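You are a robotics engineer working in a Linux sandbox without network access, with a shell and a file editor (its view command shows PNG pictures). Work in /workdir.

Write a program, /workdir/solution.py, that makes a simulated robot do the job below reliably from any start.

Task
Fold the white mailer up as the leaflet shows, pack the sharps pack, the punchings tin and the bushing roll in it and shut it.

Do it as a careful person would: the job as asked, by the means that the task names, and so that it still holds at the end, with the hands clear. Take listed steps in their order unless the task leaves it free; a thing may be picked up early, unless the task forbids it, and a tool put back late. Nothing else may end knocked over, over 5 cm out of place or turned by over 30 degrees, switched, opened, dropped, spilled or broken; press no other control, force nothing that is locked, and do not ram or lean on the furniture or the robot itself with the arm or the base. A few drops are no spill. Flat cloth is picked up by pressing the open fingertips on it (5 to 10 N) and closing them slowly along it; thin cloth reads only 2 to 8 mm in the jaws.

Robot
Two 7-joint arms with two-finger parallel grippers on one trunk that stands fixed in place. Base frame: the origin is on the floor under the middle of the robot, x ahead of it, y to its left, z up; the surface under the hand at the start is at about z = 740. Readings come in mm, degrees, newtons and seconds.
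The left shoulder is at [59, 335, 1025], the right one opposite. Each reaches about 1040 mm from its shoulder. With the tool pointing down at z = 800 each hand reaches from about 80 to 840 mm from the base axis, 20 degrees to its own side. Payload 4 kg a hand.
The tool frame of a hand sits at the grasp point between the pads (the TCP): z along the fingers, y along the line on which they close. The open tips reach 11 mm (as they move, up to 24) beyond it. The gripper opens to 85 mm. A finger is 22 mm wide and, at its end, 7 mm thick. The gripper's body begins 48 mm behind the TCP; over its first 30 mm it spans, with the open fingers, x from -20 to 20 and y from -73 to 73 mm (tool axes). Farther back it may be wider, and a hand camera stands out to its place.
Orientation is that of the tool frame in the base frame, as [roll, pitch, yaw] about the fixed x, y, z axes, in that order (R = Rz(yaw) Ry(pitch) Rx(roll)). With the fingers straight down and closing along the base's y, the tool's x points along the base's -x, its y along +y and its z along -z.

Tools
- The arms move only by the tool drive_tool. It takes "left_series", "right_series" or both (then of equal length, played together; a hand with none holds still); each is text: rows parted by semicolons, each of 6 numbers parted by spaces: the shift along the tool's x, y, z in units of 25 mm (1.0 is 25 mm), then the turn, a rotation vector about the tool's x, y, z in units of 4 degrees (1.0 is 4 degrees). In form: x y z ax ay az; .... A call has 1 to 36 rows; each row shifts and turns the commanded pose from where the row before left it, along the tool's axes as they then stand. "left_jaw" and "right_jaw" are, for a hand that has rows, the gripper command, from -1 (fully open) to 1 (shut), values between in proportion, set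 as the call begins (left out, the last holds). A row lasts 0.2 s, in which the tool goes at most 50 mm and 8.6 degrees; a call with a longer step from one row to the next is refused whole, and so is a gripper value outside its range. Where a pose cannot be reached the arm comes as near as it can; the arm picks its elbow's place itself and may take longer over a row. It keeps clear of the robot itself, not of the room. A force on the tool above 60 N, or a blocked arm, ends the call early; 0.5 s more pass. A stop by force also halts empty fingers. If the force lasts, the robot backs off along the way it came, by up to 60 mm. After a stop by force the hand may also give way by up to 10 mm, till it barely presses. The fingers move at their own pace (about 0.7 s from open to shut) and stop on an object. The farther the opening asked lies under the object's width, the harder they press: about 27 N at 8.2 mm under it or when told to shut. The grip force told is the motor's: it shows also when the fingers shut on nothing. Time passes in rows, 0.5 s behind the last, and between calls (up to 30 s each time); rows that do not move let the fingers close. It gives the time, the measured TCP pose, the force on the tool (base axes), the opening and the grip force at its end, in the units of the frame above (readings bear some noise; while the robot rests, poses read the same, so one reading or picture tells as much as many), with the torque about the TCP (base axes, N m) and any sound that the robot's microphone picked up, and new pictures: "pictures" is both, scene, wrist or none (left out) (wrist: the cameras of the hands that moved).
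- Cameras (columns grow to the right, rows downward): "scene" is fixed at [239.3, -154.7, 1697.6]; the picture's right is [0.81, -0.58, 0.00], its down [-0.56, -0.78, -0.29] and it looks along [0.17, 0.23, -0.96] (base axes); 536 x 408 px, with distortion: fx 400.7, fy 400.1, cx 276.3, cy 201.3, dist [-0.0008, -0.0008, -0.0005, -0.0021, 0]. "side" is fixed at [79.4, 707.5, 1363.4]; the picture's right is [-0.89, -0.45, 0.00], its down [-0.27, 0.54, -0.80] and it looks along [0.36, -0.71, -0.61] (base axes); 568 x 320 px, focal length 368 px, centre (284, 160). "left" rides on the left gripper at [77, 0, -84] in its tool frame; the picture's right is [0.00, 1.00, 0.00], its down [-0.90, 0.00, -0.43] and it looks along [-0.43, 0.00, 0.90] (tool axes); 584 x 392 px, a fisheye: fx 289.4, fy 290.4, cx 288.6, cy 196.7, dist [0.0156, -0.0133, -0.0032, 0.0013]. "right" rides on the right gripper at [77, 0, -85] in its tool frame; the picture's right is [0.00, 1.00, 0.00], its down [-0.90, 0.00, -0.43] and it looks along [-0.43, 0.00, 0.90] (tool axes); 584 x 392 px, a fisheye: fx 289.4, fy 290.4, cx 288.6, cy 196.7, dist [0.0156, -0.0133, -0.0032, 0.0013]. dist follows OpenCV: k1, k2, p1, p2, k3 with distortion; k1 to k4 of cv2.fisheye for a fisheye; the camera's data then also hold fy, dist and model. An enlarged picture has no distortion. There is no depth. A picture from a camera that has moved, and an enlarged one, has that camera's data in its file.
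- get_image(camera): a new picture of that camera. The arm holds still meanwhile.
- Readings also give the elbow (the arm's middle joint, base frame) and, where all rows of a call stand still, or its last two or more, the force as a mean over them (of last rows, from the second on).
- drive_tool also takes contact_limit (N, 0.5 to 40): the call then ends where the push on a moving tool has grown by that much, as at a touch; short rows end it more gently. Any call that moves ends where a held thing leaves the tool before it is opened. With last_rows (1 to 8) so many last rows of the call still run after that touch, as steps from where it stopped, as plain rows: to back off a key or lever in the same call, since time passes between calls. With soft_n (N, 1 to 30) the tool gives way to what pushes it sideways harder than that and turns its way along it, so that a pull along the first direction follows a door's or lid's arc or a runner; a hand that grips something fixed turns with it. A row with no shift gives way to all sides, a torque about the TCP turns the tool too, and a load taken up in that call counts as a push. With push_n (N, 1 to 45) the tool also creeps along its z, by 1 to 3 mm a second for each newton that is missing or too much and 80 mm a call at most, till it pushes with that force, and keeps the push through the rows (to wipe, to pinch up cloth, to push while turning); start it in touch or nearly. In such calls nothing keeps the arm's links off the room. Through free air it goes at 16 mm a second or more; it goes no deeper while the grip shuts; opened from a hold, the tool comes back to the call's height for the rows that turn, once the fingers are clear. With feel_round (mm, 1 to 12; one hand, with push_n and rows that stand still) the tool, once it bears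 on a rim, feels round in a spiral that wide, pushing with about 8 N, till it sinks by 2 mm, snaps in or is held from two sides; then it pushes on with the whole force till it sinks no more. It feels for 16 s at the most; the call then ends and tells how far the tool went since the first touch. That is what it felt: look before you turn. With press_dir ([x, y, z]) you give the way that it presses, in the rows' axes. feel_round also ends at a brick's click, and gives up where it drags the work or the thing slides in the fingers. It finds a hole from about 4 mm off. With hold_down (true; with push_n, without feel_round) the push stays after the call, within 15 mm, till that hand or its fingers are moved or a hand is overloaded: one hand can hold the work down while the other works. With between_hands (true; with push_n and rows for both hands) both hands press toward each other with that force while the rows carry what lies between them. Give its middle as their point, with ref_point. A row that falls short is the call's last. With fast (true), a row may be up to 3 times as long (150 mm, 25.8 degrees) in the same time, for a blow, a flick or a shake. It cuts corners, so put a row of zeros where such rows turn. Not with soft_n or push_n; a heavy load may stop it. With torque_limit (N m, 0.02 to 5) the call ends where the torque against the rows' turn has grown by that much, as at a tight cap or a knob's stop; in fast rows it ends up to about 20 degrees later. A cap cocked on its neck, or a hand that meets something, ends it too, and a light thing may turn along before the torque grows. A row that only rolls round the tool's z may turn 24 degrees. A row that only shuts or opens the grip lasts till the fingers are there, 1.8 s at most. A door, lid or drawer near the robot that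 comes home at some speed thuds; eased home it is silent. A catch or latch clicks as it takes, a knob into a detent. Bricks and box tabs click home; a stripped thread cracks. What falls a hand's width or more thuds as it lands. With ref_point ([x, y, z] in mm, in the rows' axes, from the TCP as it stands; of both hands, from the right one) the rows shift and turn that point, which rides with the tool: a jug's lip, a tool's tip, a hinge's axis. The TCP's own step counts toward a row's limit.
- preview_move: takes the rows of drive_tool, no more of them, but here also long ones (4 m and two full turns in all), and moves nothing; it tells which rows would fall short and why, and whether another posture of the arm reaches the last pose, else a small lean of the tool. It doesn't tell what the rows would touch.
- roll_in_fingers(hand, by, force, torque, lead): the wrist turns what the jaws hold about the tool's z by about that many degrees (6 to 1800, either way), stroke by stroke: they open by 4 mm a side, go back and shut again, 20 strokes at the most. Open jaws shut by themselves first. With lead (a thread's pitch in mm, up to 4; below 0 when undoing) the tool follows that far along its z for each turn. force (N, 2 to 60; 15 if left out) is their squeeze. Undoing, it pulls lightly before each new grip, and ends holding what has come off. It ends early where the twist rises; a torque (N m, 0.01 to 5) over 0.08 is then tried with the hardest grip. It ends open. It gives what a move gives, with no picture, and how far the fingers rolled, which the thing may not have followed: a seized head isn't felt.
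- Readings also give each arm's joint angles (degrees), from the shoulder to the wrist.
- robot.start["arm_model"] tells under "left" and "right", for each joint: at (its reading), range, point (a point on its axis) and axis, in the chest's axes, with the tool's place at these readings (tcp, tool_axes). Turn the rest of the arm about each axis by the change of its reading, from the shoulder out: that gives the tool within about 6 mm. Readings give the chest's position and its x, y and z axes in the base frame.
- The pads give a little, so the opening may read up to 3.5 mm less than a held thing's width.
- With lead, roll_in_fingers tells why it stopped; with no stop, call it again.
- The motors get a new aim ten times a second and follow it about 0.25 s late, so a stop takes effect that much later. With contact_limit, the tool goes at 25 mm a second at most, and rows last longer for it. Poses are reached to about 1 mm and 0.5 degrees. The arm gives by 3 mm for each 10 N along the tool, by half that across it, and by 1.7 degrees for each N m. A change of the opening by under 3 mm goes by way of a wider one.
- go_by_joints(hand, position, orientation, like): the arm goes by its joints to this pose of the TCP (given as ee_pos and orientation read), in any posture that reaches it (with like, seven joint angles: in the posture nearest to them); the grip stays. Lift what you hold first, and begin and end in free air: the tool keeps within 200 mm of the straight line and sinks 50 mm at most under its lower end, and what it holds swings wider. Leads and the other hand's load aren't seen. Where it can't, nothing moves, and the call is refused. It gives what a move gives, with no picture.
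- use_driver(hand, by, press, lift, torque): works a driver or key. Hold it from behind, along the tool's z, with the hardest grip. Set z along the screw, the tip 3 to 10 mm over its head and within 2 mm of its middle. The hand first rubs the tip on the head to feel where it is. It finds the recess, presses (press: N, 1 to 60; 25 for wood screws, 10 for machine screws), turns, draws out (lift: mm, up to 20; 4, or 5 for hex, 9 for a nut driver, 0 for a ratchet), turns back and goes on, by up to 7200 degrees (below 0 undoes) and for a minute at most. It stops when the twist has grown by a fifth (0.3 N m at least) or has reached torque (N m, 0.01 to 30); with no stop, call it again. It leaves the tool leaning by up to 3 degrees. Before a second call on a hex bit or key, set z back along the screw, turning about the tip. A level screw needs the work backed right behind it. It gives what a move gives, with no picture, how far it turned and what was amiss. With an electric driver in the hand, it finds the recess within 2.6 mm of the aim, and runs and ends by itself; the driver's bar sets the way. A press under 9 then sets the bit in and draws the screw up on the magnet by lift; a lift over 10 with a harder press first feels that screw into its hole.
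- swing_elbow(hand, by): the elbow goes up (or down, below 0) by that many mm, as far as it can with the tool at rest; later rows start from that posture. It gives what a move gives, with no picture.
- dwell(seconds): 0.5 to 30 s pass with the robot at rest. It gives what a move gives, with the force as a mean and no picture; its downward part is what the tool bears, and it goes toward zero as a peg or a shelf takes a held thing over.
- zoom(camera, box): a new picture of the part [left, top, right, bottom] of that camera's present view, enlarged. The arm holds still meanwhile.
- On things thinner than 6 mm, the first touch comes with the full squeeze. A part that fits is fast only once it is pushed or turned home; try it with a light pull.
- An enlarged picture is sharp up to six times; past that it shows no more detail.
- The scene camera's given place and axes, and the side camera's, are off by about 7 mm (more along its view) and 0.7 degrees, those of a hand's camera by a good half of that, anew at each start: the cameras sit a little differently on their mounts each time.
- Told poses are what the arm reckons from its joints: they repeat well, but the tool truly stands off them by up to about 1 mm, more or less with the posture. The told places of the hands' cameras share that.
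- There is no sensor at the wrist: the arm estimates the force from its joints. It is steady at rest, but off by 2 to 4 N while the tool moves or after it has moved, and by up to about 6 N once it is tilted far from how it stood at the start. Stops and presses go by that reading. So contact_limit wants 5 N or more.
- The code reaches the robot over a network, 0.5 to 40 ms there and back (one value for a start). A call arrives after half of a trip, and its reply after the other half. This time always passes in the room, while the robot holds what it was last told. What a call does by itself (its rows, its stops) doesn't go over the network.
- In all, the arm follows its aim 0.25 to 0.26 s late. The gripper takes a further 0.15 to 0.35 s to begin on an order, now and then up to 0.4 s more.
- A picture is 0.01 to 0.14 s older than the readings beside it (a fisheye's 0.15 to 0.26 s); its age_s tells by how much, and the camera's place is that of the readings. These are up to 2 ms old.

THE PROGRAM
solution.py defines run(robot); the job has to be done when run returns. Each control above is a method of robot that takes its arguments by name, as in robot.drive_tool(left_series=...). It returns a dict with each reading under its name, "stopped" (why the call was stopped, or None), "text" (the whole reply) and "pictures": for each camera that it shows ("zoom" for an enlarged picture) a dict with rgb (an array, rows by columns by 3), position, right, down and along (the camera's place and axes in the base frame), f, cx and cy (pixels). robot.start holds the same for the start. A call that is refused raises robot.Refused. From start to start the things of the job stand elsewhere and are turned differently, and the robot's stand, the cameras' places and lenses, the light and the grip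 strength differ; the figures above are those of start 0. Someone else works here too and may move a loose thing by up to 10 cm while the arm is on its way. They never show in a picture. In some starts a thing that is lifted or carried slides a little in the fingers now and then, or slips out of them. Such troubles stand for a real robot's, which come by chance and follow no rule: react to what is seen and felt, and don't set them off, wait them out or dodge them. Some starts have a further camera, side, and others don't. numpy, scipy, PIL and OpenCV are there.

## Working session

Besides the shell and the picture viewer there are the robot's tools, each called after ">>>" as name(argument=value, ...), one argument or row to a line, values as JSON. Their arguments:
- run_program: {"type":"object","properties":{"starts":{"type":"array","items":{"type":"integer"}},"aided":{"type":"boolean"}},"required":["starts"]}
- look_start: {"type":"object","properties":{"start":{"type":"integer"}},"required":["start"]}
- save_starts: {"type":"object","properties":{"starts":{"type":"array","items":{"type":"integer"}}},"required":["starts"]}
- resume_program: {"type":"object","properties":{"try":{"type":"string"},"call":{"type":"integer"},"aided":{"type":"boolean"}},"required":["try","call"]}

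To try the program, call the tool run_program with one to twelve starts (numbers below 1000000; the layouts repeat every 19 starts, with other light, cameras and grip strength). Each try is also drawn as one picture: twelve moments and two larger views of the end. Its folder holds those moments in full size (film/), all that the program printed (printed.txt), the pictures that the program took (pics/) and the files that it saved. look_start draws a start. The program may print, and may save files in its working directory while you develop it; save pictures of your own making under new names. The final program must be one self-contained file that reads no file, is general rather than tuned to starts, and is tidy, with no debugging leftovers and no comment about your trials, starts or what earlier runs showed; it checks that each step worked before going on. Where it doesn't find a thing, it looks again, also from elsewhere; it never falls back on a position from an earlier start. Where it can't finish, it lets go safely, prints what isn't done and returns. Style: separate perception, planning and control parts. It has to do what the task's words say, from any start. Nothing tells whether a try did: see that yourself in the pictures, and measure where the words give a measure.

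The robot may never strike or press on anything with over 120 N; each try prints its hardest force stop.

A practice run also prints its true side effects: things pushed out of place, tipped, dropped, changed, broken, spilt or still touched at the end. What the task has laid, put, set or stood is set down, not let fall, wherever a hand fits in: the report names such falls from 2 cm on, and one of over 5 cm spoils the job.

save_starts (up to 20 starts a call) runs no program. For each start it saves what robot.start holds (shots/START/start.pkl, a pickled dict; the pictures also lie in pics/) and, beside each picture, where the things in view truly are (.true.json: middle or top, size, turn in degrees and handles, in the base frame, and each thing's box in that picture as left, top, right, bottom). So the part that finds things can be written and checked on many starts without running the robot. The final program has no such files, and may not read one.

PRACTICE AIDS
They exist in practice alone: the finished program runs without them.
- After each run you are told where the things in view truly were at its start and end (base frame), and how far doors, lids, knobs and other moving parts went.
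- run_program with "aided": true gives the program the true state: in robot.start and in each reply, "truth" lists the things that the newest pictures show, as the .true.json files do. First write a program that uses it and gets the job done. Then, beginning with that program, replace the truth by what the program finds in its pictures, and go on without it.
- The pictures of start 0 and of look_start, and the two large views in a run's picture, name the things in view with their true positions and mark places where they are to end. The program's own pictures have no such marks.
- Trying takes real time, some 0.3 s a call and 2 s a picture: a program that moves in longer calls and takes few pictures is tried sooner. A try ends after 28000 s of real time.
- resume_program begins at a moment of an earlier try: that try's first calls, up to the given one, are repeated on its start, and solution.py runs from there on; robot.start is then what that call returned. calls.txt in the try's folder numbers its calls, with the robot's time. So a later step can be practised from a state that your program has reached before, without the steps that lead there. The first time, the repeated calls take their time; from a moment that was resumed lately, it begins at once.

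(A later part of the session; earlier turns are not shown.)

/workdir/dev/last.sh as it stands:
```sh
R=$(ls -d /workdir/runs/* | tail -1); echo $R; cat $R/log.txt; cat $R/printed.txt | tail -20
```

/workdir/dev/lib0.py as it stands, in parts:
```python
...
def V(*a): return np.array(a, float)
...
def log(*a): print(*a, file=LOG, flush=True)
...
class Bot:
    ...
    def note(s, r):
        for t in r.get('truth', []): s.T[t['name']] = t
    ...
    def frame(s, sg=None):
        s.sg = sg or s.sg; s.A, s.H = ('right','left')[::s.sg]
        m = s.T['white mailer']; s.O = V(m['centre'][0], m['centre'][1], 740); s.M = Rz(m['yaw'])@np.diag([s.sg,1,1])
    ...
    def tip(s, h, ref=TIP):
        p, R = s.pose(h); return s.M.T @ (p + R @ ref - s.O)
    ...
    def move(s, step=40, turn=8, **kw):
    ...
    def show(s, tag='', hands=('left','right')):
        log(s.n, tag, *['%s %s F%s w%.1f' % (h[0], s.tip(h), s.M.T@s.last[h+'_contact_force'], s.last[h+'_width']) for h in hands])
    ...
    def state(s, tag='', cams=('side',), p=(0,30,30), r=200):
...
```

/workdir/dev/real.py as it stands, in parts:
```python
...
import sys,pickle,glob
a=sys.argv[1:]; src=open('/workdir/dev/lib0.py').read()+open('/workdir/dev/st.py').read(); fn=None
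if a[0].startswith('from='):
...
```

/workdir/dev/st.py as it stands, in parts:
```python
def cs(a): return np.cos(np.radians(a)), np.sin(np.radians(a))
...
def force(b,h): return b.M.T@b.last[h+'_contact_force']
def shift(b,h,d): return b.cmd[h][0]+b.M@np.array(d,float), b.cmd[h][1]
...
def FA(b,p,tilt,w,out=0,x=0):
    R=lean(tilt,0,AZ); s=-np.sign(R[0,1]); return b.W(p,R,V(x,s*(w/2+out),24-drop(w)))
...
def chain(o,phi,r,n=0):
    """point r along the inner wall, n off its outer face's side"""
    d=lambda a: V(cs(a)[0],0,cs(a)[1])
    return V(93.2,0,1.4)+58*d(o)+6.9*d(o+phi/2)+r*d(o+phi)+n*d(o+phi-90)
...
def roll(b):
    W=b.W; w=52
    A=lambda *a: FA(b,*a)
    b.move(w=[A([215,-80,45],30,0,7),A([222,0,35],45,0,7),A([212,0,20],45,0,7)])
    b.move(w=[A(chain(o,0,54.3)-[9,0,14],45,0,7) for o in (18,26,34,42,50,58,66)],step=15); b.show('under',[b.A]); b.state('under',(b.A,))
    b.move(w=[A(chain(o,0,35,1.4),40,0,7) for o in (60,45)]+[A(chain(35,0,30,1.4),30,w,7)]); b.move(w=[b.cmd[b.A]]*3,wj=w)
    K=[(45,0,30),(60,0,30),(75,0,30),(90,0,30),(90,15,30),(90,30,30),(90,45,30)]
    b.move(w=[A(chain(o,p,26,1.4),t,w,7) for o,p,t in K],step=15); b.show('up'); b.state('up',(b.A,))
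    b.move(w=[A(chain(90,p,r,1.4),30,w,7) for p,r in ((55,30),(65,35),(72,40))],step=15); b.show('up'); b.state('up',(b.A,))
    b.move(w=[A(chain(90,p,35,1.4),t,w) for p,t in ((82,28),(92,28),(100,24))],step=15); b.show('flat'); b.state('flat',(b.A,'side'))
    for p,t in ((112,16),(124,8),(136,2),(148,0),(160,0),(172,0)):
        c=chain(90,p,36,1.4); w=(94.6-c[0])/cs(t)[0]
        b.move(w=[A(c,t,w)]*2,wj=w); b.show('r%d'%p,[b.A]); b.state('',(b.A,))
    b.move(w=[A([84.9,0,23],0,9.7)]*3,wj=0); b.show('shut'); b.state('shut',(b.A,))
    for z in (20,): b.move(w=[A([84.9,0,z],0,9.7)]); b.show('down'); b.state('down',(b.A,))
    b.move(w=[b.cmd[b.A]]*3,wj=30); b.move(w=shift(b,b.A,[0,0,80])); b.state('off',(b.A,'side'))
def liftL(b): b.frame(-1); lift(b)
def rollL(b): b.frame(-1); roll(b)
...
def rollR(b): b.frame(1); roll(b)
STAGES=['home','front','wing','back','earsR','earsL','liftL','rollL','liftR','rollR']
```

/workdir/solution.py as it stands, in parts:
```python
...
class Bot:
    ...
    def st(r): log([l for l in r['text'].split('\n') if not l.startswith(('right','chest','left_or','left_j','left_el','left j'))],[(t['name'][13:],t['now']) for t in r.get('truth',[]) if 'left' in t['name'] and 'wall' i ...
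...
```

```bash
cd /workdir; sh dev/last.sh; cat runs/025_start1/log.txt; ls runs/026_start1 runs/026_start1/pics | head -50; cat dev/sim.py; cat dev/mock.py
```

```text
/workdir/runs/026_start1
['taken'] [('left wall top', 86.3), ('left inner wall', 78.9), ('left outer wall', 88.8)]
['1.59 times; it has an f, cx and cy of its own'] [('left wall top', 86.3), ('left inner wall', 78.9), ('left outer wall', 88.8)]
['time_s: 227.8', 'left_ee_pos: [427.7, 239.7, 783.9]', 'left_contact_force: [-0.9, 1.0, 1.3]', 'left_moment: [-0.2, -0.12, -0.09]', 'left_width: 30.4', 'left_gripper_force: 0.0'] [('left inner wall', 100.9), ('left outer wall', 89.6), ('left wall top', 78.2)]
['1.59 times; it has an f, cx and cy of its own'] [('left inner wall', 100.9), ('left outer wall', 89.6), ('left wall top', 78.2)]
['time_s: 228.6', 'left_ee_pos: [427.8, 239.7, 784.0]', 'left_contact_force: [-1.1, 1.0, 1.0]', 'left_moment: [-0.17, -0.14, -0.09]', 'left_width: 30.4', 'left_gripper_force: 0.1'] [('left inner wall', 100.5), ('left outer wall', 89.6), ('left wall top', 78.6)]
['1.59 times; it has an f, cx and cy of its own'] [('left inner wall', 100.5), ('left outer wall', 89.6), ('left wall top', 78.6)]
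['time_s: 229.3', 'left_ee_pos: [427.7, 239.7, 784.0]', 'left_contact_force: [-0.8, 0.9, 1.0]', 'left_moment: [-0.14, -0.09, -0.11]', 'left_width: 30.4', 'left_gripper_force: 0.0'] [('left inner wall', 100.3), ('left outer wall', 89.6), ('left wall top', 78.8)]
['1.59 times; it has an f, cx and cy of its own'] [('left inner wall', 100.3), ('left outer wall', 89.6), ('left wall top', 78.8)]
['time_s: 230.5', 'left_ee_pos: [427.6, 240.2, 859.2]', 'left_contact_force: [-0.4, 0.3, -0.3]', 'left_moment: [-0.22, 0.15, -0.1]', 'left_width: 30.4', 'left_gripper_force: 0.1'] [('left wall top', 79.0), ('left inner wall', 100.2), ('left outer wall', 89.6)]
['1.59 times; it has an f, cx and cy of its own'] [('left wall top', 79.0), ('left inner wall', 100.2), ('left outer wall', 89.6)]
1 free l [165.5 -74.5   7.2] F[-1.  -0.7  1.1] w0.0
2 side l [164.3 -66.8   0. ] F[ 2.5 -7.3  5.2] w0.0
3 push l [157.2 -65.8  -0.1] F[11.1 -4.5 10.7] w0.0
   # push F=88 B=83 LFe=91 LBe=90 RFe=90 RBe=92 P=([434.0, 151.0, 741.0], -85.0, 0)
5 lift l [156.1 -65.7   5.8] F[ 8.3 -2.6  0.2] w0.0
   # lift Lo=6 Lt=-1
7 lift l [154.6 -65.7  13.3] F[ 9.  -2.9  0.3] w0.0
   # lift Lo=14
9 lift l [150.2 -65.8  25.3] F[ 9.  -3.9  2.8] w0.0
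   # lift Lo=27 P=([435.0, 151.0, 741.0], -85.0, 0)
11 lift l [138.6 -66.1  40.9] F[ 9.2 -5.1  5.9] w0.0
   # lift Lo=46
   # rest Lo=17
== liftL 132 t 201.2 [[-32, 35, -52, 137, 56, 33, 107], [7, 63, -51, 97, 48, 22, 22]]
16 under l [136.7   0.5  91.3] F[ 0.4 -2.5 -0.1] w0.0
   # under Lo=64 Lt=6 Li=5
20 up l [99.2  0.8 66.3] F[ 3.5 -1.2  3.7] w51.9 r [-17.2   1.    7.7] F[ 1.1 -0.6 33. ] w0.0
   # up LBe=91 Lo=90 Lt=27 Li=13
22 up l [77.1  0.2 59.2] F[3.1 0.2 2.3] w52.8 r [-17.2   1.    7.7] F[ 1.3 -0.3 33.7] w0.0
   # up Lt=55 Li=11
24 flat l [75.   0.5 45.8] F[2.6 0.4 4.2] w52.8 r [-17.2   1.    7.7] F[ 2.  -0.2 32.6] w0.0
   # flat LBe=90 Lt=78 Li=16
27 r112 l [73.2  0.2 43.3] F[ 0.8 -0.1  4.3] w43.2
   #  B=84 Lt=88 Li=17
29 r124 l [75.2  0.1 39.5] F[ 1.9 -1.2  3.4] w38.9
   #  Lt=91 Li=27
31 r136 l [77.7  0.5 36.3] F[ 3.7 -0.6  5.5] w34.8
   #  B=85 Lt=94 Li=35
33 r148 l [80.8  1.1 32.7] F[3.3 0.1 6.4] w28.7
   #  Lt=96 Li=46
35 r160 l [83.6  0.9 28. ] F[2.7 0.6 5. ] w23.2
   #  B=86 Lt=98 Li=57
37 r172 l [85.7  1.4 25.3] F[-0.2 -1.2  5.8] w20.3
   #  B=85 LFe=89 LBe=89 Lo=89 Lt=94 Li=67
39 shut l [86.6  1.3 25.9] F[-0.1 -2.  11.6] w18.3 r [-17.3   1.    7.7] F[ 1.8  0.2 33.1] w0.0
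   # shut Lt=87 Li=78
41 down l [86.7  1.3 25.9] F[ 0.7 -3.1 19.5] w18.3 r [-17.3   1.    7.7] F[ 2.1 -0.  32.9] w0.0
   # down Lt=86 Li=79
   # off LFe=90 LBe=90 Lo=90 Lt=69 Li=109
== rollL 164 t 229.8 [[-30, 44, -68, 113, 49, 59, 113], [7, 63, -51, 97, 48, 22, 23]]
runs/026_start1:
calls.txt
film
film.png
log.txt
pics
printed.txt
solution.py

runs/026_start1/pics:
193_left.json
193_left.png
194_right.json
194_right.png
195_zoom.json
195_zoom.png
197_zoom.json
197_zoom.png
199_zoom.json
199_zoom.png
201_zoom.json
201_zoom.png
203_zoom.json
203_zoom.png
# usage: sim.py stage1 stage2 ... ; loads the snapshot saved after the stage before stage1
import sys,os,pickle,time; os.chdir('/workdir/dev'); sys.path.insert(0,'.')
from mock import Mock
g={}; exec(open('lib0.py').read().replace("LOG = open('log.txt', 'w')","import sys; LOG=sys.stdout")+open('st.py').read(),g)
args=[a for a in sys.argv[1:] if '=' not in a]; opt={a.split('=')[0]:eval(a.split('=')[1]) for a in sys.argv[1:] if '=' in a}
r=Mock(**{k:opt.pop(k) for k in ('mu_f','mu_c','mu_t','kk') if k in opt}); r.__dict__.update(opt); S=g['STAGES']; i=S.index(args[0])
if i: r.load(pickle.load(open(f'snap_{S[i-1]}.pkl','rb')))
b=g['Bot'](r); b.cmd=pickle.load(open(f'cmd_{S[i-1]}.pkl','rb')) if i else dict(r.cmd); b.frame(); t=time.time()
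try:
    for a in args: g[a](b); pickle.dump(b.cmd,open(f'cmd_{a}.pkl','wb')); pickle.dump(r.save(),open(f'snap_{a}.pkl','wb'))
finally:
    if r.frames: r.sheet('v.png')
print('took',round(time.time()-t))
"""Local stand-in: my own MuJoCo model of the blank and two floating grippers (no arms)."""
import numpy as np, mujoco, cv2, copy, pickle
from scipy.spatial.transform import Rotation as Rot
from scipy.spatial import ConvexHull
from geo import PAN
T=1.4
def prism(P,lo,hi,ax):
    return np.array([np.insert(np.array(p,float),ax,h) for p in P for h in (lo,hi)])
def box(x0,x1,y0,y1,z0,z1): return prism([(x0,y0),(x1,y0),(x1,y1),(x0,y1)],z0,z1,2)
def cyl(r,z0,z1,n=14): return prism([(r*np.cos(a),r*np.sin(a)) for a in np.arange(n)*2*np.pi/n],z0,z1,2)
def drop(w): return 57.2-np.sqrt(57.5**2-(w/2-5.7)**2)
LEN={'front wall':180,'back wall':180,'lid':164,'tuck flap':154,'ear':52,'wing':105,'outer wall':118,'wall top':112,'inner wall':112}
def f(v): return ' '.join('%.6g'%x for x in np.ravel(v))
class Refused(Exception): pass
class Mock:
    Refused=Refused
    def __init__(s,pos=(420,100),yaw=-90,mu_f=0.9,mu_c=0.4,mu_t=0.42,kk=1.8e-3,items=((450,-180,20),(350,-170,0),(560,-150,0))):
        s.shapes=[]; A=[]
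        def G(body,v,col,extra,isbox=False):
            n='g%d'%len(s.shapes); s.shapes.append((body,v,col))
            if isbox: return f'<geom name="{n}" type="box" pos="{f((v.max(0)+v.min(0))/2e3)}" size="{f((v.max(0)-v.min(0))/2e3)}" {extra}/>'
            A.append(f'<mesh name="{n}" vertex="{f(v/1e3)}"/>'); return f'<geom name="{n}" type="mesh" mesh="{n}" {extra}/>'
        def panel(n):
            par,h,ax,P=PAN[n]
            if par is None: x=f'<body name="{n}" pos="{pos[0]/1e3} {pos[1]/1e3} 0.7414" euler="0 0 {yaw}"><freejoint/>'
            else:
                k=kk*[v for q,v in LEN.items() if n.endswith(q)][0]
                x=f'<body name="{n}"><joint name="{n}" pos="{h[0]/1e3} {h[1]/1e3} 0" axis="{ax[0]} {ax[1]} 0" stiffness="{k}" damping="{k*0.03}" armature="2e-5" solreffriction="0.002 1" solimpfriction="0.9999 0.9999 0.001"/>'
            col=(235,235,235) if 'wall' not in n else (200,230,255)
            if 'ear' in n: col=(170,255,170)
            if 'inner' in n: col=(150,200,255)
            if 'wing' in n or 'tuck' in n: col=(255,210,210)
            x+=G(n,prism(P,-T,T,2),col,f'density="170" friction="{mu_c}" contype="1" conaffinity="1"',len(P)==4 and 'inner' not in n)
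            return x+''.join(panel(c) for c in PAN if PAN[c][0]==n)+'</body>'
        X=panel('floor')
        for h,ct in (('left',2),('right',4)):
            e=f'mass="0.01" friction="{mu_f}" priority="1" contype="{ct}" conaffinity="{7-ct}"'; col=(90,90,200) if h=='right' else (200,120,70)
            X+=f'<body name="{h}" gravcomp="1" pos="0.5 {0.21 if h=="left" else -0.21} 1.02" quat="0 0 1 0"><freejoint/><inertial pos="0 0 0" mass="1" diaginertia=".01 .01 .01"/>'
            for v in (cyl(37,-145,-99),prism([(-40,-99),(40,-99),(40,-76),(20,-48),(-20,-48),(-40,-76)],-15,15,0),cyl(40,-340,-145),box(30,75,-47,47,-160,-140),box(63,95,-13,13,-115,-82),box(-52,-30,-12,12,-116,-81),box(35,70,-5,5,-123,-103)): X+=G(h,v,col,e)
            for sg in (1,-1):
                b=f'{h}{sg}'; M=np.array([1,sg,1])
                X+=f'<body name="{b}" gravcomp="1"><joint name="{b}y" type="slide" axis="0 {sg} 0" armature="1" damping="100" range="0 0.043"/><joint name="{b}z" type="slide" axis="0 0 -1" armature="1"/>'
                X+=G(b,box(-11,11,0,7,-13.5,24)*M,(60,60,60),e,True)
                X+=G(b,np.vstack([prism([(7,18),(10,18),(12,10)],-7,7,0),prism([(2,-14),(2,-26),(26,-33),(31,-27),(29,-22)],-13.5,13.5,0)])*M,col,e)+'</body>'
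                X+=f'<body name="{b}k" gravcomp="1"><joint name="{b}k" pos="0 {sg*.0132} -0.0775" axis="{-sg} 0 0" armature="0.003"/>'+G(b+'k',prism([(7,-82),(19,-82),(13.5,-16),(1.5,-16)],-18,18,0)*M,col,e)+'</body>'
                X+=f'<body name="{b}c" gravcomp="1"><joint name="{b}cy" type="slide" axis="0 {sg} 0" armature=".3"/><joint name="{b}cz" type="slide" axis="0 0 -1" armature=".3"/><joint name="{b}c" pos="0 {sg*.0255} -0.0268" axis="{-sg} 0 0" armature="0.003"/>'+G(b+'c',prism([(27,-21),(20,-28),(53,-69),(60,-67),(61,-61)],-11,11,0)*M,col,e)+'</body>'
            X+='</body>'
        E=''
        w=np.linspace(0,85,20); pz=f(np.r_[np.polyfit(w/2e3,drop(w)/1e3,3)[::-1],0])
        for h in ('left','right'):
            E+=f'<joint joint1="{h}-1y" joint2="{h}1y"/>'
            for sg in (1,-1):
                b=f'{h}{sg}'
                E+=f'<joint joint1="{b}z" joint2="{b}y" polycoef="{pz}"/><joint joint1="{b}cz" joint2="{b}y" polycoef="{pz}"/><joint joint1="{b}cy" joint2="{b}y"/><joint joint1="{b}k" joint2="{b}y" polycoef="0 18.3 0 0 0"/><joint joint1="{b}c" joint2="{b}y" polycoef="0 13 0 0 0"/>'
        for n,sg in (('right',1),('left',-1)): E+=f'<connect name="{n}" site1="{n}tab" site2="{n}slot" active="false"/>'
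        for n,sg in (('right',1),('left',-1)):
            X=X.replace(f'<body name="{n} inner wall">',f'<body name="{n} inner wall"><site name="{n}tab" pos="{sg*.2155} 0 0"/>').replace('<freejoint/>',f'<freejoint/><site name="{n}slot" pos="{sg*.0863} 0 0.0006"/>',1)
        for (n,v,col),p in zip((('sharps pack',box(-52,52,-19,19,-8.5,8.5),(40,100,40)),('punchings tin',cyl(24,-9,9,24),(160,60,40)),('bushing roll',cyl(22,-8,8,24),(30,30,180))),items):
            X+=f'<body name="{n}" pos="{p[0]/1e3} {p[1]/1e3} 0.749" euler="0 0 {p[2]}"><freejoint/>'+G(n,v,col,'mass="0.03" friction="0.5"',n[0]=='s')+'</body>'
        s.m=m=mujoco.MjModel.from_xml_string(f'<mujoco><option timestep="0.001" integrator="implicitfast" cone="elliptic" impratio="10" noslip_iterations="2"/><default><geom solref="0.003 1" solimp="0.98 0.999 0.0005"/><equality solref="0.004 1" solimp="0.98 0.999 0.0005"/></default><asset>{"".join(A)}</asset><worldbody><geom name="table" type="plane" size="2 2 .1" pos="0 0 .74" friction="{mu_t}" priority="2"/>{X}</worldbody><equality>{E}</equality></mujoco>')
        s.d=d=mujoco.MjData(m); s.names=[n for n in PAN if n!='floor']; s.q=np.array([m.joint(n).qposadr[0] for n in s.names])
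        s.kj=np.array([m.joint(n).stiffness[0] for n in s.names]); mujoco.mj_forward(m,d)
        s.cmd={h:s.pose(h) for h in ('left','right')}; s.jaw={h:85. for h in s.cmd}; s.aim={h:0. for h in s.cmd}; s.F={h:np.zeros(3) for h in s.cmd}; s.frames=[]; s.sounds=[]; s.touch={}; s.film=None
        s.faces=[]
        for b,v,col in s.shapes:
            H=ConvexHull(v); s.faces.append((m.body(b).id,v,H.simplices,H.equations[:,:3],np.array(col)))
        s.play({h:[s.cmd[h]]*2 for h in s.cmd},1.0); s.start=s.reply()
    def save(s): return (np.r_[s.d.qpos],np.r_[s.d.qvel],np.r_[s.m.qpos_spring],np.r_[s.d.eq_active],copy.deepcopy((s.cmd,s.jaw,s.aim)),s.d.time,np.r_[s.m.dof_frictionloss])
    def load(s,z):
        s.d.qpos[:],s.d.qvel[:],s.m.qpos_spring[:],s.d.eq_active[:]=z[:4]; s.cmd,s.jaw,s.aim=copy.deepcopy(z[4]); s.d.time=z[5]; s.m.dof_frictionloss[:]=z[6]; mujoco.mj_forward(s.m,s.d); s.start=s.reply()
    def pose(s,h): b=s.d.body(h); return b.xpos*1e3,b.xmat.reshape(3,3).copy()
    def play(s,path,dt,limit=None):
        m,d=s.m,s.d; n=len(path['left'])-1; K=int(round(dt/0.004)); e=np.zeros(3); F0={h:s.F[h].copy() for h in path}
        I={h:(m.body(h).id,m.body(h).dofadr[0],m.joint(h+'1y').qposadr[0],m.joint(h+'1y').dofadr[0]) for h in path}
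        for i in range(n):
            seg={}
            for h,P in path.items():
                (p0,R0),(p1,R1)=P[i],P[i+1]; w=Rot.from_matrix(R0.T@R1).as_rotvec(); t=(np.arange(K)+1)/K
                seg[h]=((p0+t[:,None]*(p1-p0))/1e3,(Rot.from_matrix(R0)*Rot.from_rotvec(t[:,None]*w)).as_quat(scalar_first=True),(p1-p0)/1e3/dt,w/dt)
            for k in range(K):
                for h,(P,Q,v,w) in seg.items():
                    b,a,jq,jd=I[h]; R=d.xmat[b].reshape(3,3); x=P[k]-d.xpos[b]; z=R[:,2]
                    F=1300*x+1700*(x@z)*z; s.F[h]=-F
                    mujoco.mju_subQuat(e,Q[k],d.xquat[b])
                    d.qfrc_applied[a:a+3]=F+90*(v-d.qvel[a:a+3]); d.qfrc_applied[a+3:a+6]=50*e+1.0*(w-d.qvel[a+3:a+6])
                    s.aim[h]+=min(.5,max(-.5,s.jaw[h]-s.aim[h])); d.qfrc_applied[jd]=min(54,max(-54,12*(s.aim[h]-2e3*d.qpos[jq])))
                mujoco.mj_step(m,d,4)
                if k%5==0:
                    th=np.degrees(d.qpos[s.q]); r=np.degrees(m.qpos_spring[s.q])
                    sg=np.where(th>=0,1,-1); a=abs(th); r=r*sg; fr=np.clip((a-13)*.15,0,8.5)
                    r=np.maximum(r,np.where(a>13,.56*(a-13)-fr,-99)); g=.635*(a-8.5)-fr; r=np.where((g>r)&(a>13),r+(g-r)*0.02/3,r)
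                    r=np.clip(r,a-99,a+34.5)*sg; r=np.where(a<13,np.clip(r,th-34.5,th+34.5),r)
                    m.dof_frictionloss[s.q-1]=np.maximum(m.dof_frictionloss[s.q-1],np.radians(fr)*s.kj)
                    m.qpos_spring[s.q]=np.radians(r)
                    for h in path:
                        q=m.equality(h).id
                        if not d.eq_active[q] and np.linalg.norm(d.site(h+'tab').xpos-d.site(h+'slot').xpos)<.002: d.eq_active[q]=1; s.sounds.append('click')
                    for c in d.contact:
                        n1,n2=sorted(m.body(m.geom_bodyid[g]).name for g in c.geom)
                        for u,v,g in ((n1,n2,0),(n2,n1,1)):
                            if u.startswith(('left','right')) and ' ' not in u and not u.endswith('1') or (u.endswith('1') and not any(m.geom_type[g]==6 and m.body(m.geom_bodyid[g]).name==u for g in c.geom)): s.touch[u+'/'+v]=1
                for h in path:
                    if np.linalg.norm(s.F[h])>60 or (limit and np.any(seg[h][2]) and np.linalg.norm(s.F[h]-F0[h])>limit):
                        s.cmd={h:(seg[h][0][k]*1e3,Rot.from_quat(seg[h][1][k],scalar_first=True).as_matrix()) for h in path}; return 'force' if not limit else 'contact'
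            if s.film and (i+1)%s.film==0: s.snap('')
        s.cmd={h:P[-1] for h,P in path.items()}
    back=15
    def angles(s): return dict(zip(s.names,np.degrees(s.d.qpos[s.q])))
    def reply(s,stopped=None):
        r={'stopped':stopped,'time_s':s.d.time,'pictures':{},'text':'\n'.join(['time_s']+(['sound: click'] if s.sounds else [])+(['body touch '+', '.join(s.touch)] if s.touch else []))}; s.sounds=[]; s.touch={}
        for h in s.cmd:
            p,R=s.pose(h); r[h+'_ee_pos']=p; r[h+'_orientation']=Rot.from_matrix(R).as_euler('xyz',degrees=True); r[h+'_contact_force']=s.F[h].copy(); r[h+'_width']=2e3*s.d.joint(h+'1y').qpos[0]; r[h+'_joint angles']=[0]*7
        tr=[{'name':'white mailer '+n,'now':a} for n,a in s.angles().items()]
        for n in ('floor','sharps pack','punchings tin','bushing roll'):
            p,R=s.pose(n); tr.append({'name':n.replace('floor','white mailer'),'centre':p.round(1).tolist(),'yaw':round(float(np.degrees(np.arctan2(R[1,0],R[0,0]))),1),'tilt':round(float(np.degrees(np.arccos(min(1,R[2,2])))))})
        r['truth']=tr; return r
    def drive_tool(s,contact_limit=None,pictures=None,**kw):
        path={}
        for h in s.cmd:
            if h+'_series' in kw:
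                P=[s.cmd[h]]
                for row in kw[h+'_series'].split(';'):
                    v=np.array(row.split(),float); p,R=P[-1]; P.append((p+R@v[:3]*25,R@Rot.from_rotvec(v[3:]*4,degrees=True).as_matrix()))
                path[h]=P; n=len(P)
                if h+'_jaw' in kw: s.jaw[h]=42.5*(1-kw[h+'_jaw']) if kw[h+'_jaw']<1 else -5
        for h in s.cmd: path.setdefault(h,[s.cmd[h]]*n)
        st=s.play(path,0.2,contact_limit); fl,s.film=s.film,None
        if st=='force': s.cmd={h:s.pose(h) if np.linalg.norm(s.F[h])>59 else s.cmd[h] for h in s.cmd}
        s.play({h:[s.cmd[h]]*2 for h in s.cmd},0.5); s.film=fl; return s.reply(st)
    def dwell(s,seconds): s.play({h:[s.cmd[h]]*2 for h in s.cmd},seconds); return s.reply()
    views=((-60,30),(0,3),(-90,3)); centre=(30,20,60); span=420
    def snap(s,tag):
        p,R=s.pose('floor'); yaw=np.arctan2(R[1,0],R[0,0]); M=Rot.from_rotvec([0,0,yaw]).as_matrix(); C=np.r_[p[:2],740]+M@s.centre; W,H=330,250; k=W/s.span; row=[]
        for az,el in s.views:
            a,e=np.radians([az,el]); n=M@[np.cos(a)*np.cos(e),np.sin(a)*np.cos(e),np.sin(e)]; u=M@[-np.sin(a),np.cos(a),0]; B=np.array([u,-np.cross(n,u),n])
            im=np.full((H,W,3),(120,150,170),np.uint8); Z=np.full((H,W),-1e9); ID=np.zeros((H,W),np.int32)
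            if el<10: im[int(H/2+k*s.centre[2]):]=(70,100,120)
            for j,(b,v,tri,nr,col) in enumerate(s.faces):
                R=s.d.xmat[b].reshape(3,3); q=((v@R.T+s.d.xpos[b]*1e3-C)@B.T)*k+[W/2,H/2,0]; N=nr@R.T@B.T
                for t,nn in zip(tri,N):
                    if nn[2]<0.02: continue
                    P=q[t]; x0,y0=np.maximum(P.min(0)[:2].astype(int),0); x1,y1=np.minimum(P.max(0)[:2].astype(int)+2,[W,H])
                    if x1<=x0 or y1<=y0: continue
                    mk=np.zeros((y1-y0,x1-x0),np.uint8); cv2.fillConvexPoly(mk,((P[:,:2]-[x0,y0])*16).astype(np.int32),1,shift=4)
                    yy,xx=np.nonzero(mk); yy+=y0; xx+=x0; z=np.clip(P[0,2]-(nn[0]*(xx-P[0,0])+nn[1]*(yy-P[0,1]))/nn[2],P[:,2].min(),P[:,2].max()); o=z>Z[yy,xx]
                    Z[yy[o],xx[o]]=z[o]; ID[yy[o],xx[o]]=j+1; im[yy[o],xx[o]]=col*(.55+.45*max(0,nn@[.3,-.5,.81]))
            im[(ID!=np.roll(ID,1,0))|(ID!=np.roll(ID,1,1))]//=3; row.append(im)
        cv2.putText(row[0],'%s %.0fs'%(tag,s.d.time),(3,14),0,.5,(0,0,0),1); s.frames.append(np.vstack(row))
    def sheet(s,fn,nc=6):
        F=list(s.frames); nc=min(nc,len(F))
        while len(F)%nc: F.append(F[0]*0)
        cv2.imwrite(fn,np.vstack([np.hstack(F[i:i+nc]) for i in range(0,len(F),nc)]))
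```

View /workdir/dev/leaf.png

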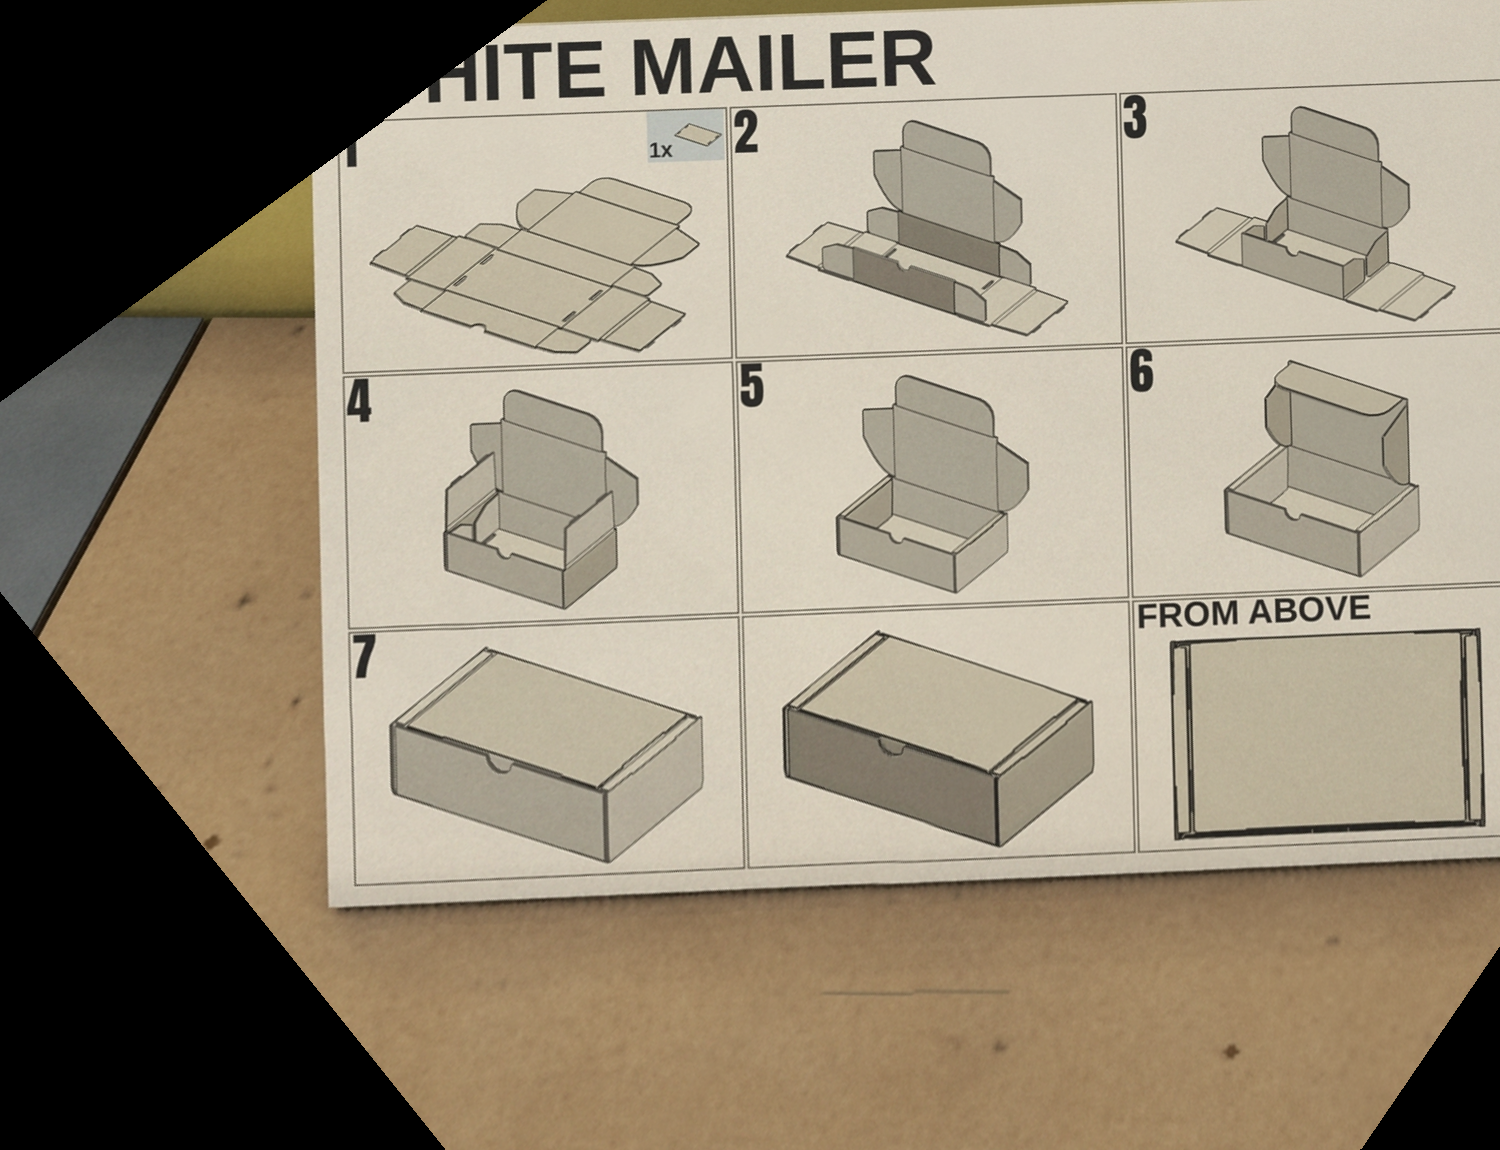

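```bash
cd /workdir; python - <<'E'
s=open('dev/st.py').read()
a=s.index("    for p,t in ((112,16)"); e=s.index("def liftL")
s=s[:a]+'''    for p,t in ((112,16),(124,8),(136,2),(148,0)):
        c=chain(90,p,36,1.4); w=(94.6-c[0])/cs(t)[0]
        b.move(w=[A(c,t,w)]*2,wj=w); b.show('r%d'%p,[b.A])
    b.state('',(b.A,))
def lock(b):
    A=lambda *a: FA(b,*a)
    for w,z in ((22,30),(16,30),(9.7,30)):
        b.move(w=[A([94.6-w,0,z],0,w)]*2,wj=w); b.show('w%d'%w,[b.A]); b.state('',(b.A,))
    b.move(w=[b.cmd[b.A]]*3,wj=0); b.show('shut'); b.state('shut',(b.A,))
    for z in (27,24): b.move(w=[A([84.9,0,z],0,9.7)]); b.show('down'); b.state('down',(b.A,))
    b.move(w=[A([84.9,0,27],0,9.7)]); b.move(w=[b.cmd[b.A]]*3,wj=30); b.move(w=shift(b,b.A,[0,0,80])); b.state('off',(b.A,b.H))
def lockL(b): b.frame(-1); lock(b)
def lockR(b): b.frame(1); lock(b)
'''+s[e:]
s=s.replace("'rollL','liftR','rollR']","'rollL','lockL','liftR','rollR','lockR']")
open('dev/st.py','w').write(s)
E
python dev/real.py from=025:liftL rollL lockL liftR rollR lockR
```

```text
resume 025_start1 call 132
```

>>> resume_program(
  try="025_start1",
  call=132,
  aided=true,
)

```text
start 1: the program ran to its end; ended at 289 s after 96 calls; force stops 0; side effects: spares mailer is still touched; picture: runs/027_start1/film.png
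truly, at the start (base frame, mm): white mailer middle [436.0, 151.0, 741.0], turned -84.0 degrees; sharps pack middle [722.0, -103.0, 748.0], turned 150.0 degrees; white mailer inside top [440.0, 151.0, 743.0], turned -84.0 degrees; punchings tin middle [446.0, -136.0, 749.0], turned -146.0 degrees; bushing roll middle [598.0, -12.0, 748.0], turned -139.0 degrees; white mailer left back ear middle [509.0, 275.0, 741.0], turned to 0.0 degrees (shut 90.0, open 0.0); white mailer back wall middle [523.0, 160.0, 741.0], turned to -0.0 degrees (shut 90.0, open 0.0); white mailer left outer wall middle [422.0, 273.0, 741.0], turned to -0.0 degrees (shut 90.0, open 0.0); white mailer left lid wing middle [599.0, 272.0, 741.0], turned to 0.0 degrees (shut 90.0, open 0.0); white mailer left wall top middle [419.0, 305.0, 741.0], turned to 0.0 degrees (shut 90.0, open 0.0); white mailer lid middle [609.0, 170.0, 741.0], turned to -0.0 degrees (shut 90.0, open 0.0); white mailer left inner wall middle [416.0, 336.0, 741.0], turned to 0.0 degrees (shut 90.0, open 0.0); care kit case middle [517.0, -295.0, 754.0], turned -90.0 degrees; white mailer left front ear middle [337.0, 257.0, 741.0], turned to -0.0 degrees (shut 90.0, open 0.0); white mailer front wall middle [348.0, 141.0, 741.0], turned to 0.0 degrees (shut 90.0, open 0.0); white mailer right back ear middle [534.0, 45.0, 741.0], turned to 0.0 degrees (shut 90.0, open 0.0)
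truly, at the end (base frame, mm): white mailer middle [435.0, 155.0, 741.0], turned -85.0 degrees; sharps pack middle [722.0, -103.0, 748.0], turned 150.0 degrees; white mailer inside top [439.0, 155.0, 743.0], turned -85.0 degrees; punchings tin middle [446.0, -136.0, 749.0], turned -146.0 degrees; bushing roll middle [598.0, -12.0, 748.0], turned -139.0 degrees; white mailer front wall middle [375.0, 150.0, 770.0], turned to 87.7 degrees (shut 90.0, open 0.0); white mailer back wall middle [496.0, 161.0, 771.0], turned to 84.9 degrees (shut 90.0, open 0.0); white mailer right wall top middle [443.0, 65.0, 801.0], turned to 69.4 degrees (shut 90.0, open 0.0); white mailer left front ear middle [393.0, 242.0, 770.0], turned to 89.1 degrees (shut 90.0, open 0.0); white mailer left back ear middle [462.0, 249.0, 771.0], turned to 88.2 degrees (shut 90.0, open 0.0); white mailer left outer wall middle [425.0, 267.0, 764.0], turned to 49.2 degrees (shut 90.0, open 0.0); white mailer left inner wall middle [425.0, 261.0, 809.0], turned to 37.4 degrees (shut 90.0, open 0.0); white mailer right inner wall middle [443.0, 69.0, 773.0], turned to 109.3 degrees (shut 90.0, open 0.0); white mailer right lid wing middle [539.0, 61.0, 849.0], turned to 12.5 degrees (shut 90.0, open 0.0); white mailer right outer wall middle [444.0, 62.0, 771.0], turned to 89.8 degrees (shut 90.0, open 0.0); white mailer right back ear middle [479.0, 69.0, 771.0], turned to 89.5 degrees (shut 90.0, open 0.0)
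truly, parts that move: white mailer left back ear turns from 90 (shut) to 0 (open) degrees: 0 at the start, 0 to 90.8 on the way, 88.2 at the end; white mailer back wall turns from 90 (shut) to 0 (open) degrees: -0 at the start, -0 to 86.2 on the way, 84.9 at the end; white mailer left outer wall turns from 90 (shut) to 0 (open) degrees: -0 at the start, -0 to 90.5 on the way, 49.2 at the end; white mailer left lid wing turns from 90 (shut) to 0 (open) degrees: 0 at the start, 0 to 0.2 on the way, 0.2 at the end; white mailer left wall top turns from 90 (shut) to 0 (open) degrees: 0 at the start, -1 to 99.1 on the way, 57.2 at the end; white mailer lid turns from 90 (shut) to 0 (open) degrees: -0 at the start, -31.3 to -0 on the way, -31.3 at the end; white mailer left inner wall turns from 90 (shut) to 0 (open) degrees: 0 at the start, 0 to 67.3 on the way, 37.4 at the end; white mailer left front ear turns from 90 (shut) to 0 (open) degrees: -0 at the start, -0 to 91.2 on the way, 89.1 at the end
```

```bash
cd /workdir; sh dev/last.sh
```

```text
/workdir/runs/027_start1
2 under l [137.5   0.   91.3] F[-0.4 -0.1 -0.7] w0.0
   # under F=88 B=83 LFe=91 LBe=90 RFe=90 RBe=92 Lo=64 Lt=6 Li=5 P=([435.0, 151.0, 741.0], -85.0, 0)
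6 up l [100.2   0.3  66.5] F[ 2.9 -0.8  2.1] w51.9 r [-17.1   0.9   7.8] F[ 1.5 -0.9 33. ] w0.0
   # up LBe=91 Lo=90 Lt=26 Li=13
8 up l [78.8  0.3 59.7] F[ 3.2 -0.   1.5] w52.8 r [-17.1   0.9   7.8] F[ 1.6 -0.2 33.6] w0.0
   # up Lt=55 Li=11
10 flat l [76.1  0.5 45.8] F[1.2 0.9 3.7] w52.5 r [-17.1   0.9   7.8] F[ 2.4 -1.  32.9] w0.0
   # flat LBe=90 Lt=78 Li=16
13 r112 l [73.3  0.1 43.6] F[ 0.1 -1.4  2.5] w42.9
14 r124 l [75.5  0.1 40.1] F[ 0.4 -1.1  3.7] w38.9
15 r136 l [77.   0.6 35.6] F[-1.5  1.7  6. ] w38.9
   !! ['stopped in row 2 (left hand): the held thing left the tool; the commanded pose is now the measured one']
17 r148 l [81.5  1.1 33.6] F[3.1 0.8 4.1] w28.7
   #  B=86 LFe=90 Lt=98 Li=42 P=([435.0, 152.0, 741.0], -85.0, 0)
== rollL 150 t 221.7 [[-24, 50, -61, 116, 59, 51, 105], [8, 63, -51, 97, 47, 22, 23]]
   !! ['stopped in row 2 (left hand): the held thing left the tool; the commanded pose is now the measured one']
20 w22 l [83.5  0.9 31.6] F[ 1.6 -0.5  4.3] w22.9
   #  Lt=99 Li=53
22 w16 l [85.6  0.6 31.3] F[-1.2  0.9  3.3] w19.7
   #  Lt=98 Li=61
24 w9 l [86.7  0.8 31.7] F[-5.4  0.5  1.4] w18.3
   #  LFe=89 LBe=89 Lo=89 Lt=96 Li=65
26 shut l [86.8  0.7 31.8] F[-4.7  0.1  5.9] w18.3 r [-18.    1.9   7.8] F[-2.9  0.8 35.5] w0.0
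   # shut Lt=95 Li=66
28 down l [86.8  0.7 31.8] F[-4.1 -2.3  9.4] w18.3 r [-18.    1.9   7.8] F[-2.7  0.9 35. ] w0.0
   # down B=85
30 down l [86.9  0.7 31.8] F[-3.4 -3.5 16.1] w18.3 r [-18.    1.9   7.8] F[-2.3  1.3 34.4] w0.0
   # down Li=67
   # off B=84 LBe=88 Lo=52 Lt=57 Li=38 P=([435.0, 153.0, 741.0], -85.0, 0)
== lockL 168 t 232.4 [[-31, 43, -69, 113, 48, 60, 114], [8, 62, -50, 98, 48, 21, 22]]
45 hold l [-16.2   0.2   7.7] F[-0.4 -0.8 36. ] w0.0
   # held B=83 lid=-31 Lo=50 P=([434.0, 152.0, 741.0], -85.0, 0)
47 free r [165.5 -75.6   7. ] F[-0.3  0.9  0. ] w0.0
48 side r [163.5 -67.2  -0.2] F[-0.4 -5.4  2.8] w0.0
49 push r [156.5 -65.7  -0.1] F[12.2 -5.2  9.7] w0.0
   # push Lo=49 P=([435.0, 153.0, 741.0], -85.0, 0)
51 lift r [155.5 -65.7   5.1] F[ 7.7 -2.1 -2.1] w0.0
   # lift Ro=5 Rt=-2
53 lift r [154.5 -65.6  12.1] F[ 9.1 -3.9 -2.7] w0.0
   # lift Ro=12
55 lift r [150.1 -65.7  23.8] F[ 9.6 -4.8  0.3] w0.0
   # lift Ro=25
57 lift r [137.7 -65.6  41. ] F[ 9.9 -5.2  4.7] w0.0
   # lift Ro=46
   # rest Ro=17 Rt=-1
== liftR 192 t 257.7 [[-32, 53, -45, 123, 22, 12, 66], [8, 59, -69, 106, 63, 64, 83]]
62 under r [136.4   0.2  90.8] F[-0.1 -0.2  0. ] w0.0
   # under Ro=64 Rt=6 Ri=5
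66 up l [-15.7  -0.5   7.6] F[-1.  -1.1 34. ] w0.0 r [98.3  0.3 66.1] F[ 2.4 -0.5  3. ] w51.9
   # up Ro=90 Rt=28 Ri=12
68 up l [-15.7  -0.5   7.6] F[-1.  -1.3 34.1] w0.0 r [77.3  0.6 59.1] F[1.4 0.3 2.7] w52.8
   # up RFe=92 Rt=56 Ri=11
70 flat l [-15.7  -0.5   7.6] F[-1.1 -1.5 34.2] w0.0 r [74.   0.2 45.8] F[ 1.  -0.3  3.6] w52.8
   # flat Rt=80 Ri=14
73 r112 r [72.5 -0.  43.3] F[3.3 0.  3. ] w43.5
74 r124 r [74.4  0.1 40.4] F[0.7 0.7 2. ] w39.1
   !! ['stopped in row 2 (right hand): the held thing left the tool; the commanded pose is now the measured one']
76 r136 r [77.2  0.7 36.6] F[-1.1 -1.5  1.7] w33.9
   !! ['stopped in row 2 (right hand): the held thing left the tool; the commanded pose is now the measured one']
78 r148 r [80.6 -0.7 31.2] F[-3.3  2.1  0.2] w28.4
   #  B=86 RFe=89 RBe=89 Li=37 Ro=89 Rt=96 Ri=51 P=([435.0, 156.0, 741.0], -85.0, 0)
== rollR 211 t 278.2 [[-32, 53, -46, 123, 22, 12, 66], [16, 67, -66, 80, 61, 72, 98]]
80 w22 r [84.4 -1.4 30.3] F[-1.7 -1.4  1.9] w22.3
   #  RFe=90 RBe=90 Rt=97 Ri=58
82 w16 r [86.1 -1.  29.8] F[-4.3 -0.9  0.5] w19.1
   #  RFe=89 RBe=89 Ri=64
84 w9 r [88.  -0.8 31.3] F[-6.3 -1.   0.4] w16.5
   #  B=85 Rt=84 Ri=83 P=([435.0, 155.0, 741.0], -85.0, 0)
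86 shut l [-13.   -1.2   7.5] F[-5.4  0.1 36.7] w0.0 r [88.  -0.8 31.3] F[-6.6 -0.7  0.7] w16.5
   # shut Rt=83
88 down l [-13.   -1.2   7.5] F[-5.5  0.2 36.6] w0.0 r [88.1 -0.8 31.3] F[-5.9 -1.4  4.3] w16.5
   # down 
90 down l [-12.9  -1.2   7.5] F[-5.4  0.4 36.4] w0.0 r [88.1 -0.7 31.3] F[-4.4 -2.2  9.8] w15.9
   # down Ri=84
   # off RBe=90 Ro=90 Rt=69 Ri=109 Rw=12
== lockR 228 t 289.1 [[-32, 53, -46, 123, 22, 12, 66], [15, 60, -68, 78, 56, 78, 102]]
```

```bash
cd /workdir; cat >> dev/st.py <<'E'
def tab(b,tag=''):
    z=b.r.get_image(camera=b.H); b.note(z); n='white mailer '+('right' if b.sg>0 else 'left')
    o,t,i=[b.T[n+k]['now'] for k in (' outer wall',' wall top',' inner wall')]
    p=V(93.2,1.4)+58*V(*cs(o))+6.9*V(*cs(o+t))+57.4*V(*cs(o+t+i)); h=b.A
    log(tag,'t%.1f'%z['time_s'],o,t,i,'tab',p,'tip',b.tip(h),'F',force(b,h),'w',z[h+'_width'],'g',z[h+'_gripper_force'])
def x1(b):
    b.frame(1); A=lambda *a: FA(b,*a)
    for w,z in ((24,26),(18,26),(13,26),(9,26),(0,26),(8,26),(0,26),(12,26),(0,26),(16,26),(0,26),(20,26)):
        b.move(w=[A([94.6-max(w,13),0,z],0,max(w,13))]*2,wj=w); tab(b,'w%d'%w)
E
python dev/real.py from=027:rollR x1
```

```text
resume 027_start1 call 211
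```

>>> resume_program(
  try="027_start1",
  call=211,
  aided=true,
)

```text
start 1: the program crashed; ended at 279 s after 2 calls; force stops 0; side effects: spares mailer is still touched; spares mailer right side is still touched; spares mailer right inner is still touched; picture: runs/028_start1/film.png
truly, at the start (base frame, mm): white mailer middle [436.0, 151.0, 741.0], turned -84.0 degrees; sharps pack middle [722.0, -103.0, 748.0], turned 150.0 degrees; white mailer inside top [440.0, 151.0, 743.0], turned -84.0 degrees; punchings tin middle [446.0, -136.0, 749.0], turned -146.0 degrees; bushing roll middle [598.0, -12.0, 748.0], turned -139.0 degrees; white mailer left back ear middle [509.0, 275.0, 741.0], turned to 0.0 degrees (shut 90.0, open 0.0); white mailer back wall middle [523.0, 160.0, 741.0], turned to -0.0 degrees (shut 90.0, open 0.0); white mailer left outer wall middle [422.0, 273.0, 741.0], turned to -0.0 degrees (shut 90.0, open 0.0); white mailer left lid wing middle [599.0, 272.0, 741.0], turned to 0.0 degrees (shut 90.0, open 0.0); white mailer left wall top middle [419.0, 305.0, 741.0], turned to 0.0 degrees (shut 90.0, open 0.0); white mailer lid middle [609.0, 170.0, 741.0], turned to -0.0 degrees (shut 90.0, open 0.0); white mailer left inner wall middle [416.0, 336.0, 741.0], turned to 0.0 degrees (shut 90.0, open 0.0); care kit case middle [517.0, -295.0, 754.0], turned -90.0 degrees; white mailer left front ear middle [337.0, 257.0, 741.0], turned to -0.0 degrees (shut 90.0, open 0.0); white mailer front wall middle [348.0, 141.0, 741.0], turned to 0.0 degrees (shut 90.0, open 0.0); white mailer right back ear middle [534.0, 45.0, 741.0], turned to 0.0 degrees (shut 90.0, open 0.0)
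truly, at the end (base frame, mm): white mailer middle [435.0, 156.0, 741.0], turned -85.0 degrees; sharps pack middle [722.0, -103.0, 748.0], turned 150.0 degrees; white mailer inside top [439.0, 156.0, 743.0], turned -85.0 degrees; punchings tin middle [446.0, -136.0, 749.0], turned -146.0 degrees; bushing roll middle [598.0, -12.0, 748.0], turned -139.0 degrees; white mailer right wall top middle [443.0, 65.0, 799.0], turned to 97.8 degrees (shut 90.0, open 0.0); white mailer right inner wall middle [442.0, 81.0, 773.0], turned to 57.7 degrees (shut 90.0, open 0.0); white mailer right outer wall middle [443.0, 62.0, 771.0], turned to 88.9 degrees (shut 90.0, open 0.0); white mailer right front ear middle [409.0, 63.0, 770.0], turned to 89.5 degrees (shut 90.0, open 0.0); white mailer right back ear middle [478.0, 69.0, 771.0], turned to 89.6 degrees (shut 90.0, open 0.0); white mailer front wall middle [375.0, 150.0, 770.0], turned to 87.8 degrees (shut 90.0, open 0.0); white mailer back wall middle [496.0, 161.0, 771.0], turned to 85.9 degrees (shut 90.0, open 0.0); white mailer left front ear middle [393.0, 242.0, 770.0], turned to 89.1 degrees (shut 90.0, open 0.0); white mailer left back ear middle [462.0, 249.0, 771.0], turned to 88.2 degrees (shut 90.0, open 0.0); white mailer left outer wall middle [425.0, 268.0, 764.0], turned to 49.2 degrees (shut 90.0, open 0.0); white mailer left inner wall middle [425.0, 261.0, 809.0], turned to 37.4 degrees (shut 90.0, open 0.0)
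truly, parts that move: white mailer left back ear turns from 90 (shut) to 0 (open) degrees: 0 at the start, 0 to 90.8 on the way, 88.2 at the end; white mailer back wall turns from 90 (shut) to 0 (open) degrees: -0 at the start, -0 to 86.2 on the way, 85.9 at the end; white mailer left outer wall turns from 90 (shut) to 0 (open) degrees: -0 at the start, -0 to 90.5 on the way, 49.2 at the end; white mailer left lid wing turns from 90 (shut) to 0 (open) degrees: 0 at the start, 0 to 0.2 on the way, 0.2 at the end; white mailer left wall top turns from 90 (shut) to 0 (open) degrees: 0 at the start, -1 to 99.1 on the way, 57.2 at the end; white mailer lid turns from 90 (shut) to 0 (open) degrees: -0 at the start, -31.3 to -0 on the way, -31.3 at the end; white mailer left inner wall turns from 90 (shut) to 0 (open) degrees: 0 at the start, 0 to 67.3 on the way, 37.4 at the end; white mailer left front ear turns from 90 (shut) to 0 (open) degrees: -0 at the start, -0 to 91.2 on the way, 89.1 at the end
Traceback (most recent call last):
  File "solution.py", line 255, in run
    try: globals()[st](b)
         ~~~~~~~~~~~~~^^^
  File "solution.py", line 241, in x1
    b.move(w=[A([94.6-max(w,13),0,z],0,max(w,13))]*2,wj=w); tab(b,'w%d'%w)
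                                                            ~~~^^^^^^^^^^^
  File "solution.py", line 237, in tab
    log(tag,'t%.1f'%z['time_s'],o,t,i,'tab',p,'tip',b.tip(h),'F',force(b,h),'w',z[h+'_width'],'g',z[h+'_gripper_force'])
                    ~^^^^^^^^^^
KeyError: 'time_s'
```

```bash
cd /workdir; sh dev/last.sh
```

```text
/workdir/runs/028_start1
Traceback (most recent call last):
  File "solution.py", line 255, in run
    try: globals()[st](b)
         ~~~~~~~~~~~~~^^^
  File "solution.py", line 241, in x1
    b.move(w=[A([94.6-max(w,13),0,z],0,max(w,13))]*2,wj=w); tab(b,'w%d'%w)
                                                            ~~~^^^^^^^^^^^
  File "solution.py", line 237, in tab
    log(tag,'t%.1f'%z['time_s'],o,t,i,'tab',p,'tip',b.tip(h),'F',force(b,h),'w',z[h+'_width'],'g',z[h+'_gripper_force'])
                    ~^^^^^^^^^^
KeyError: 'time_s'
```

```bash
cd /workdir; sed -i "s/; h=b.A$/; h=b.A; z=b.last/" dev/st.py; python dev/real.py from=027:rollR x1
```

```text
resume 027_start1 call 211
```

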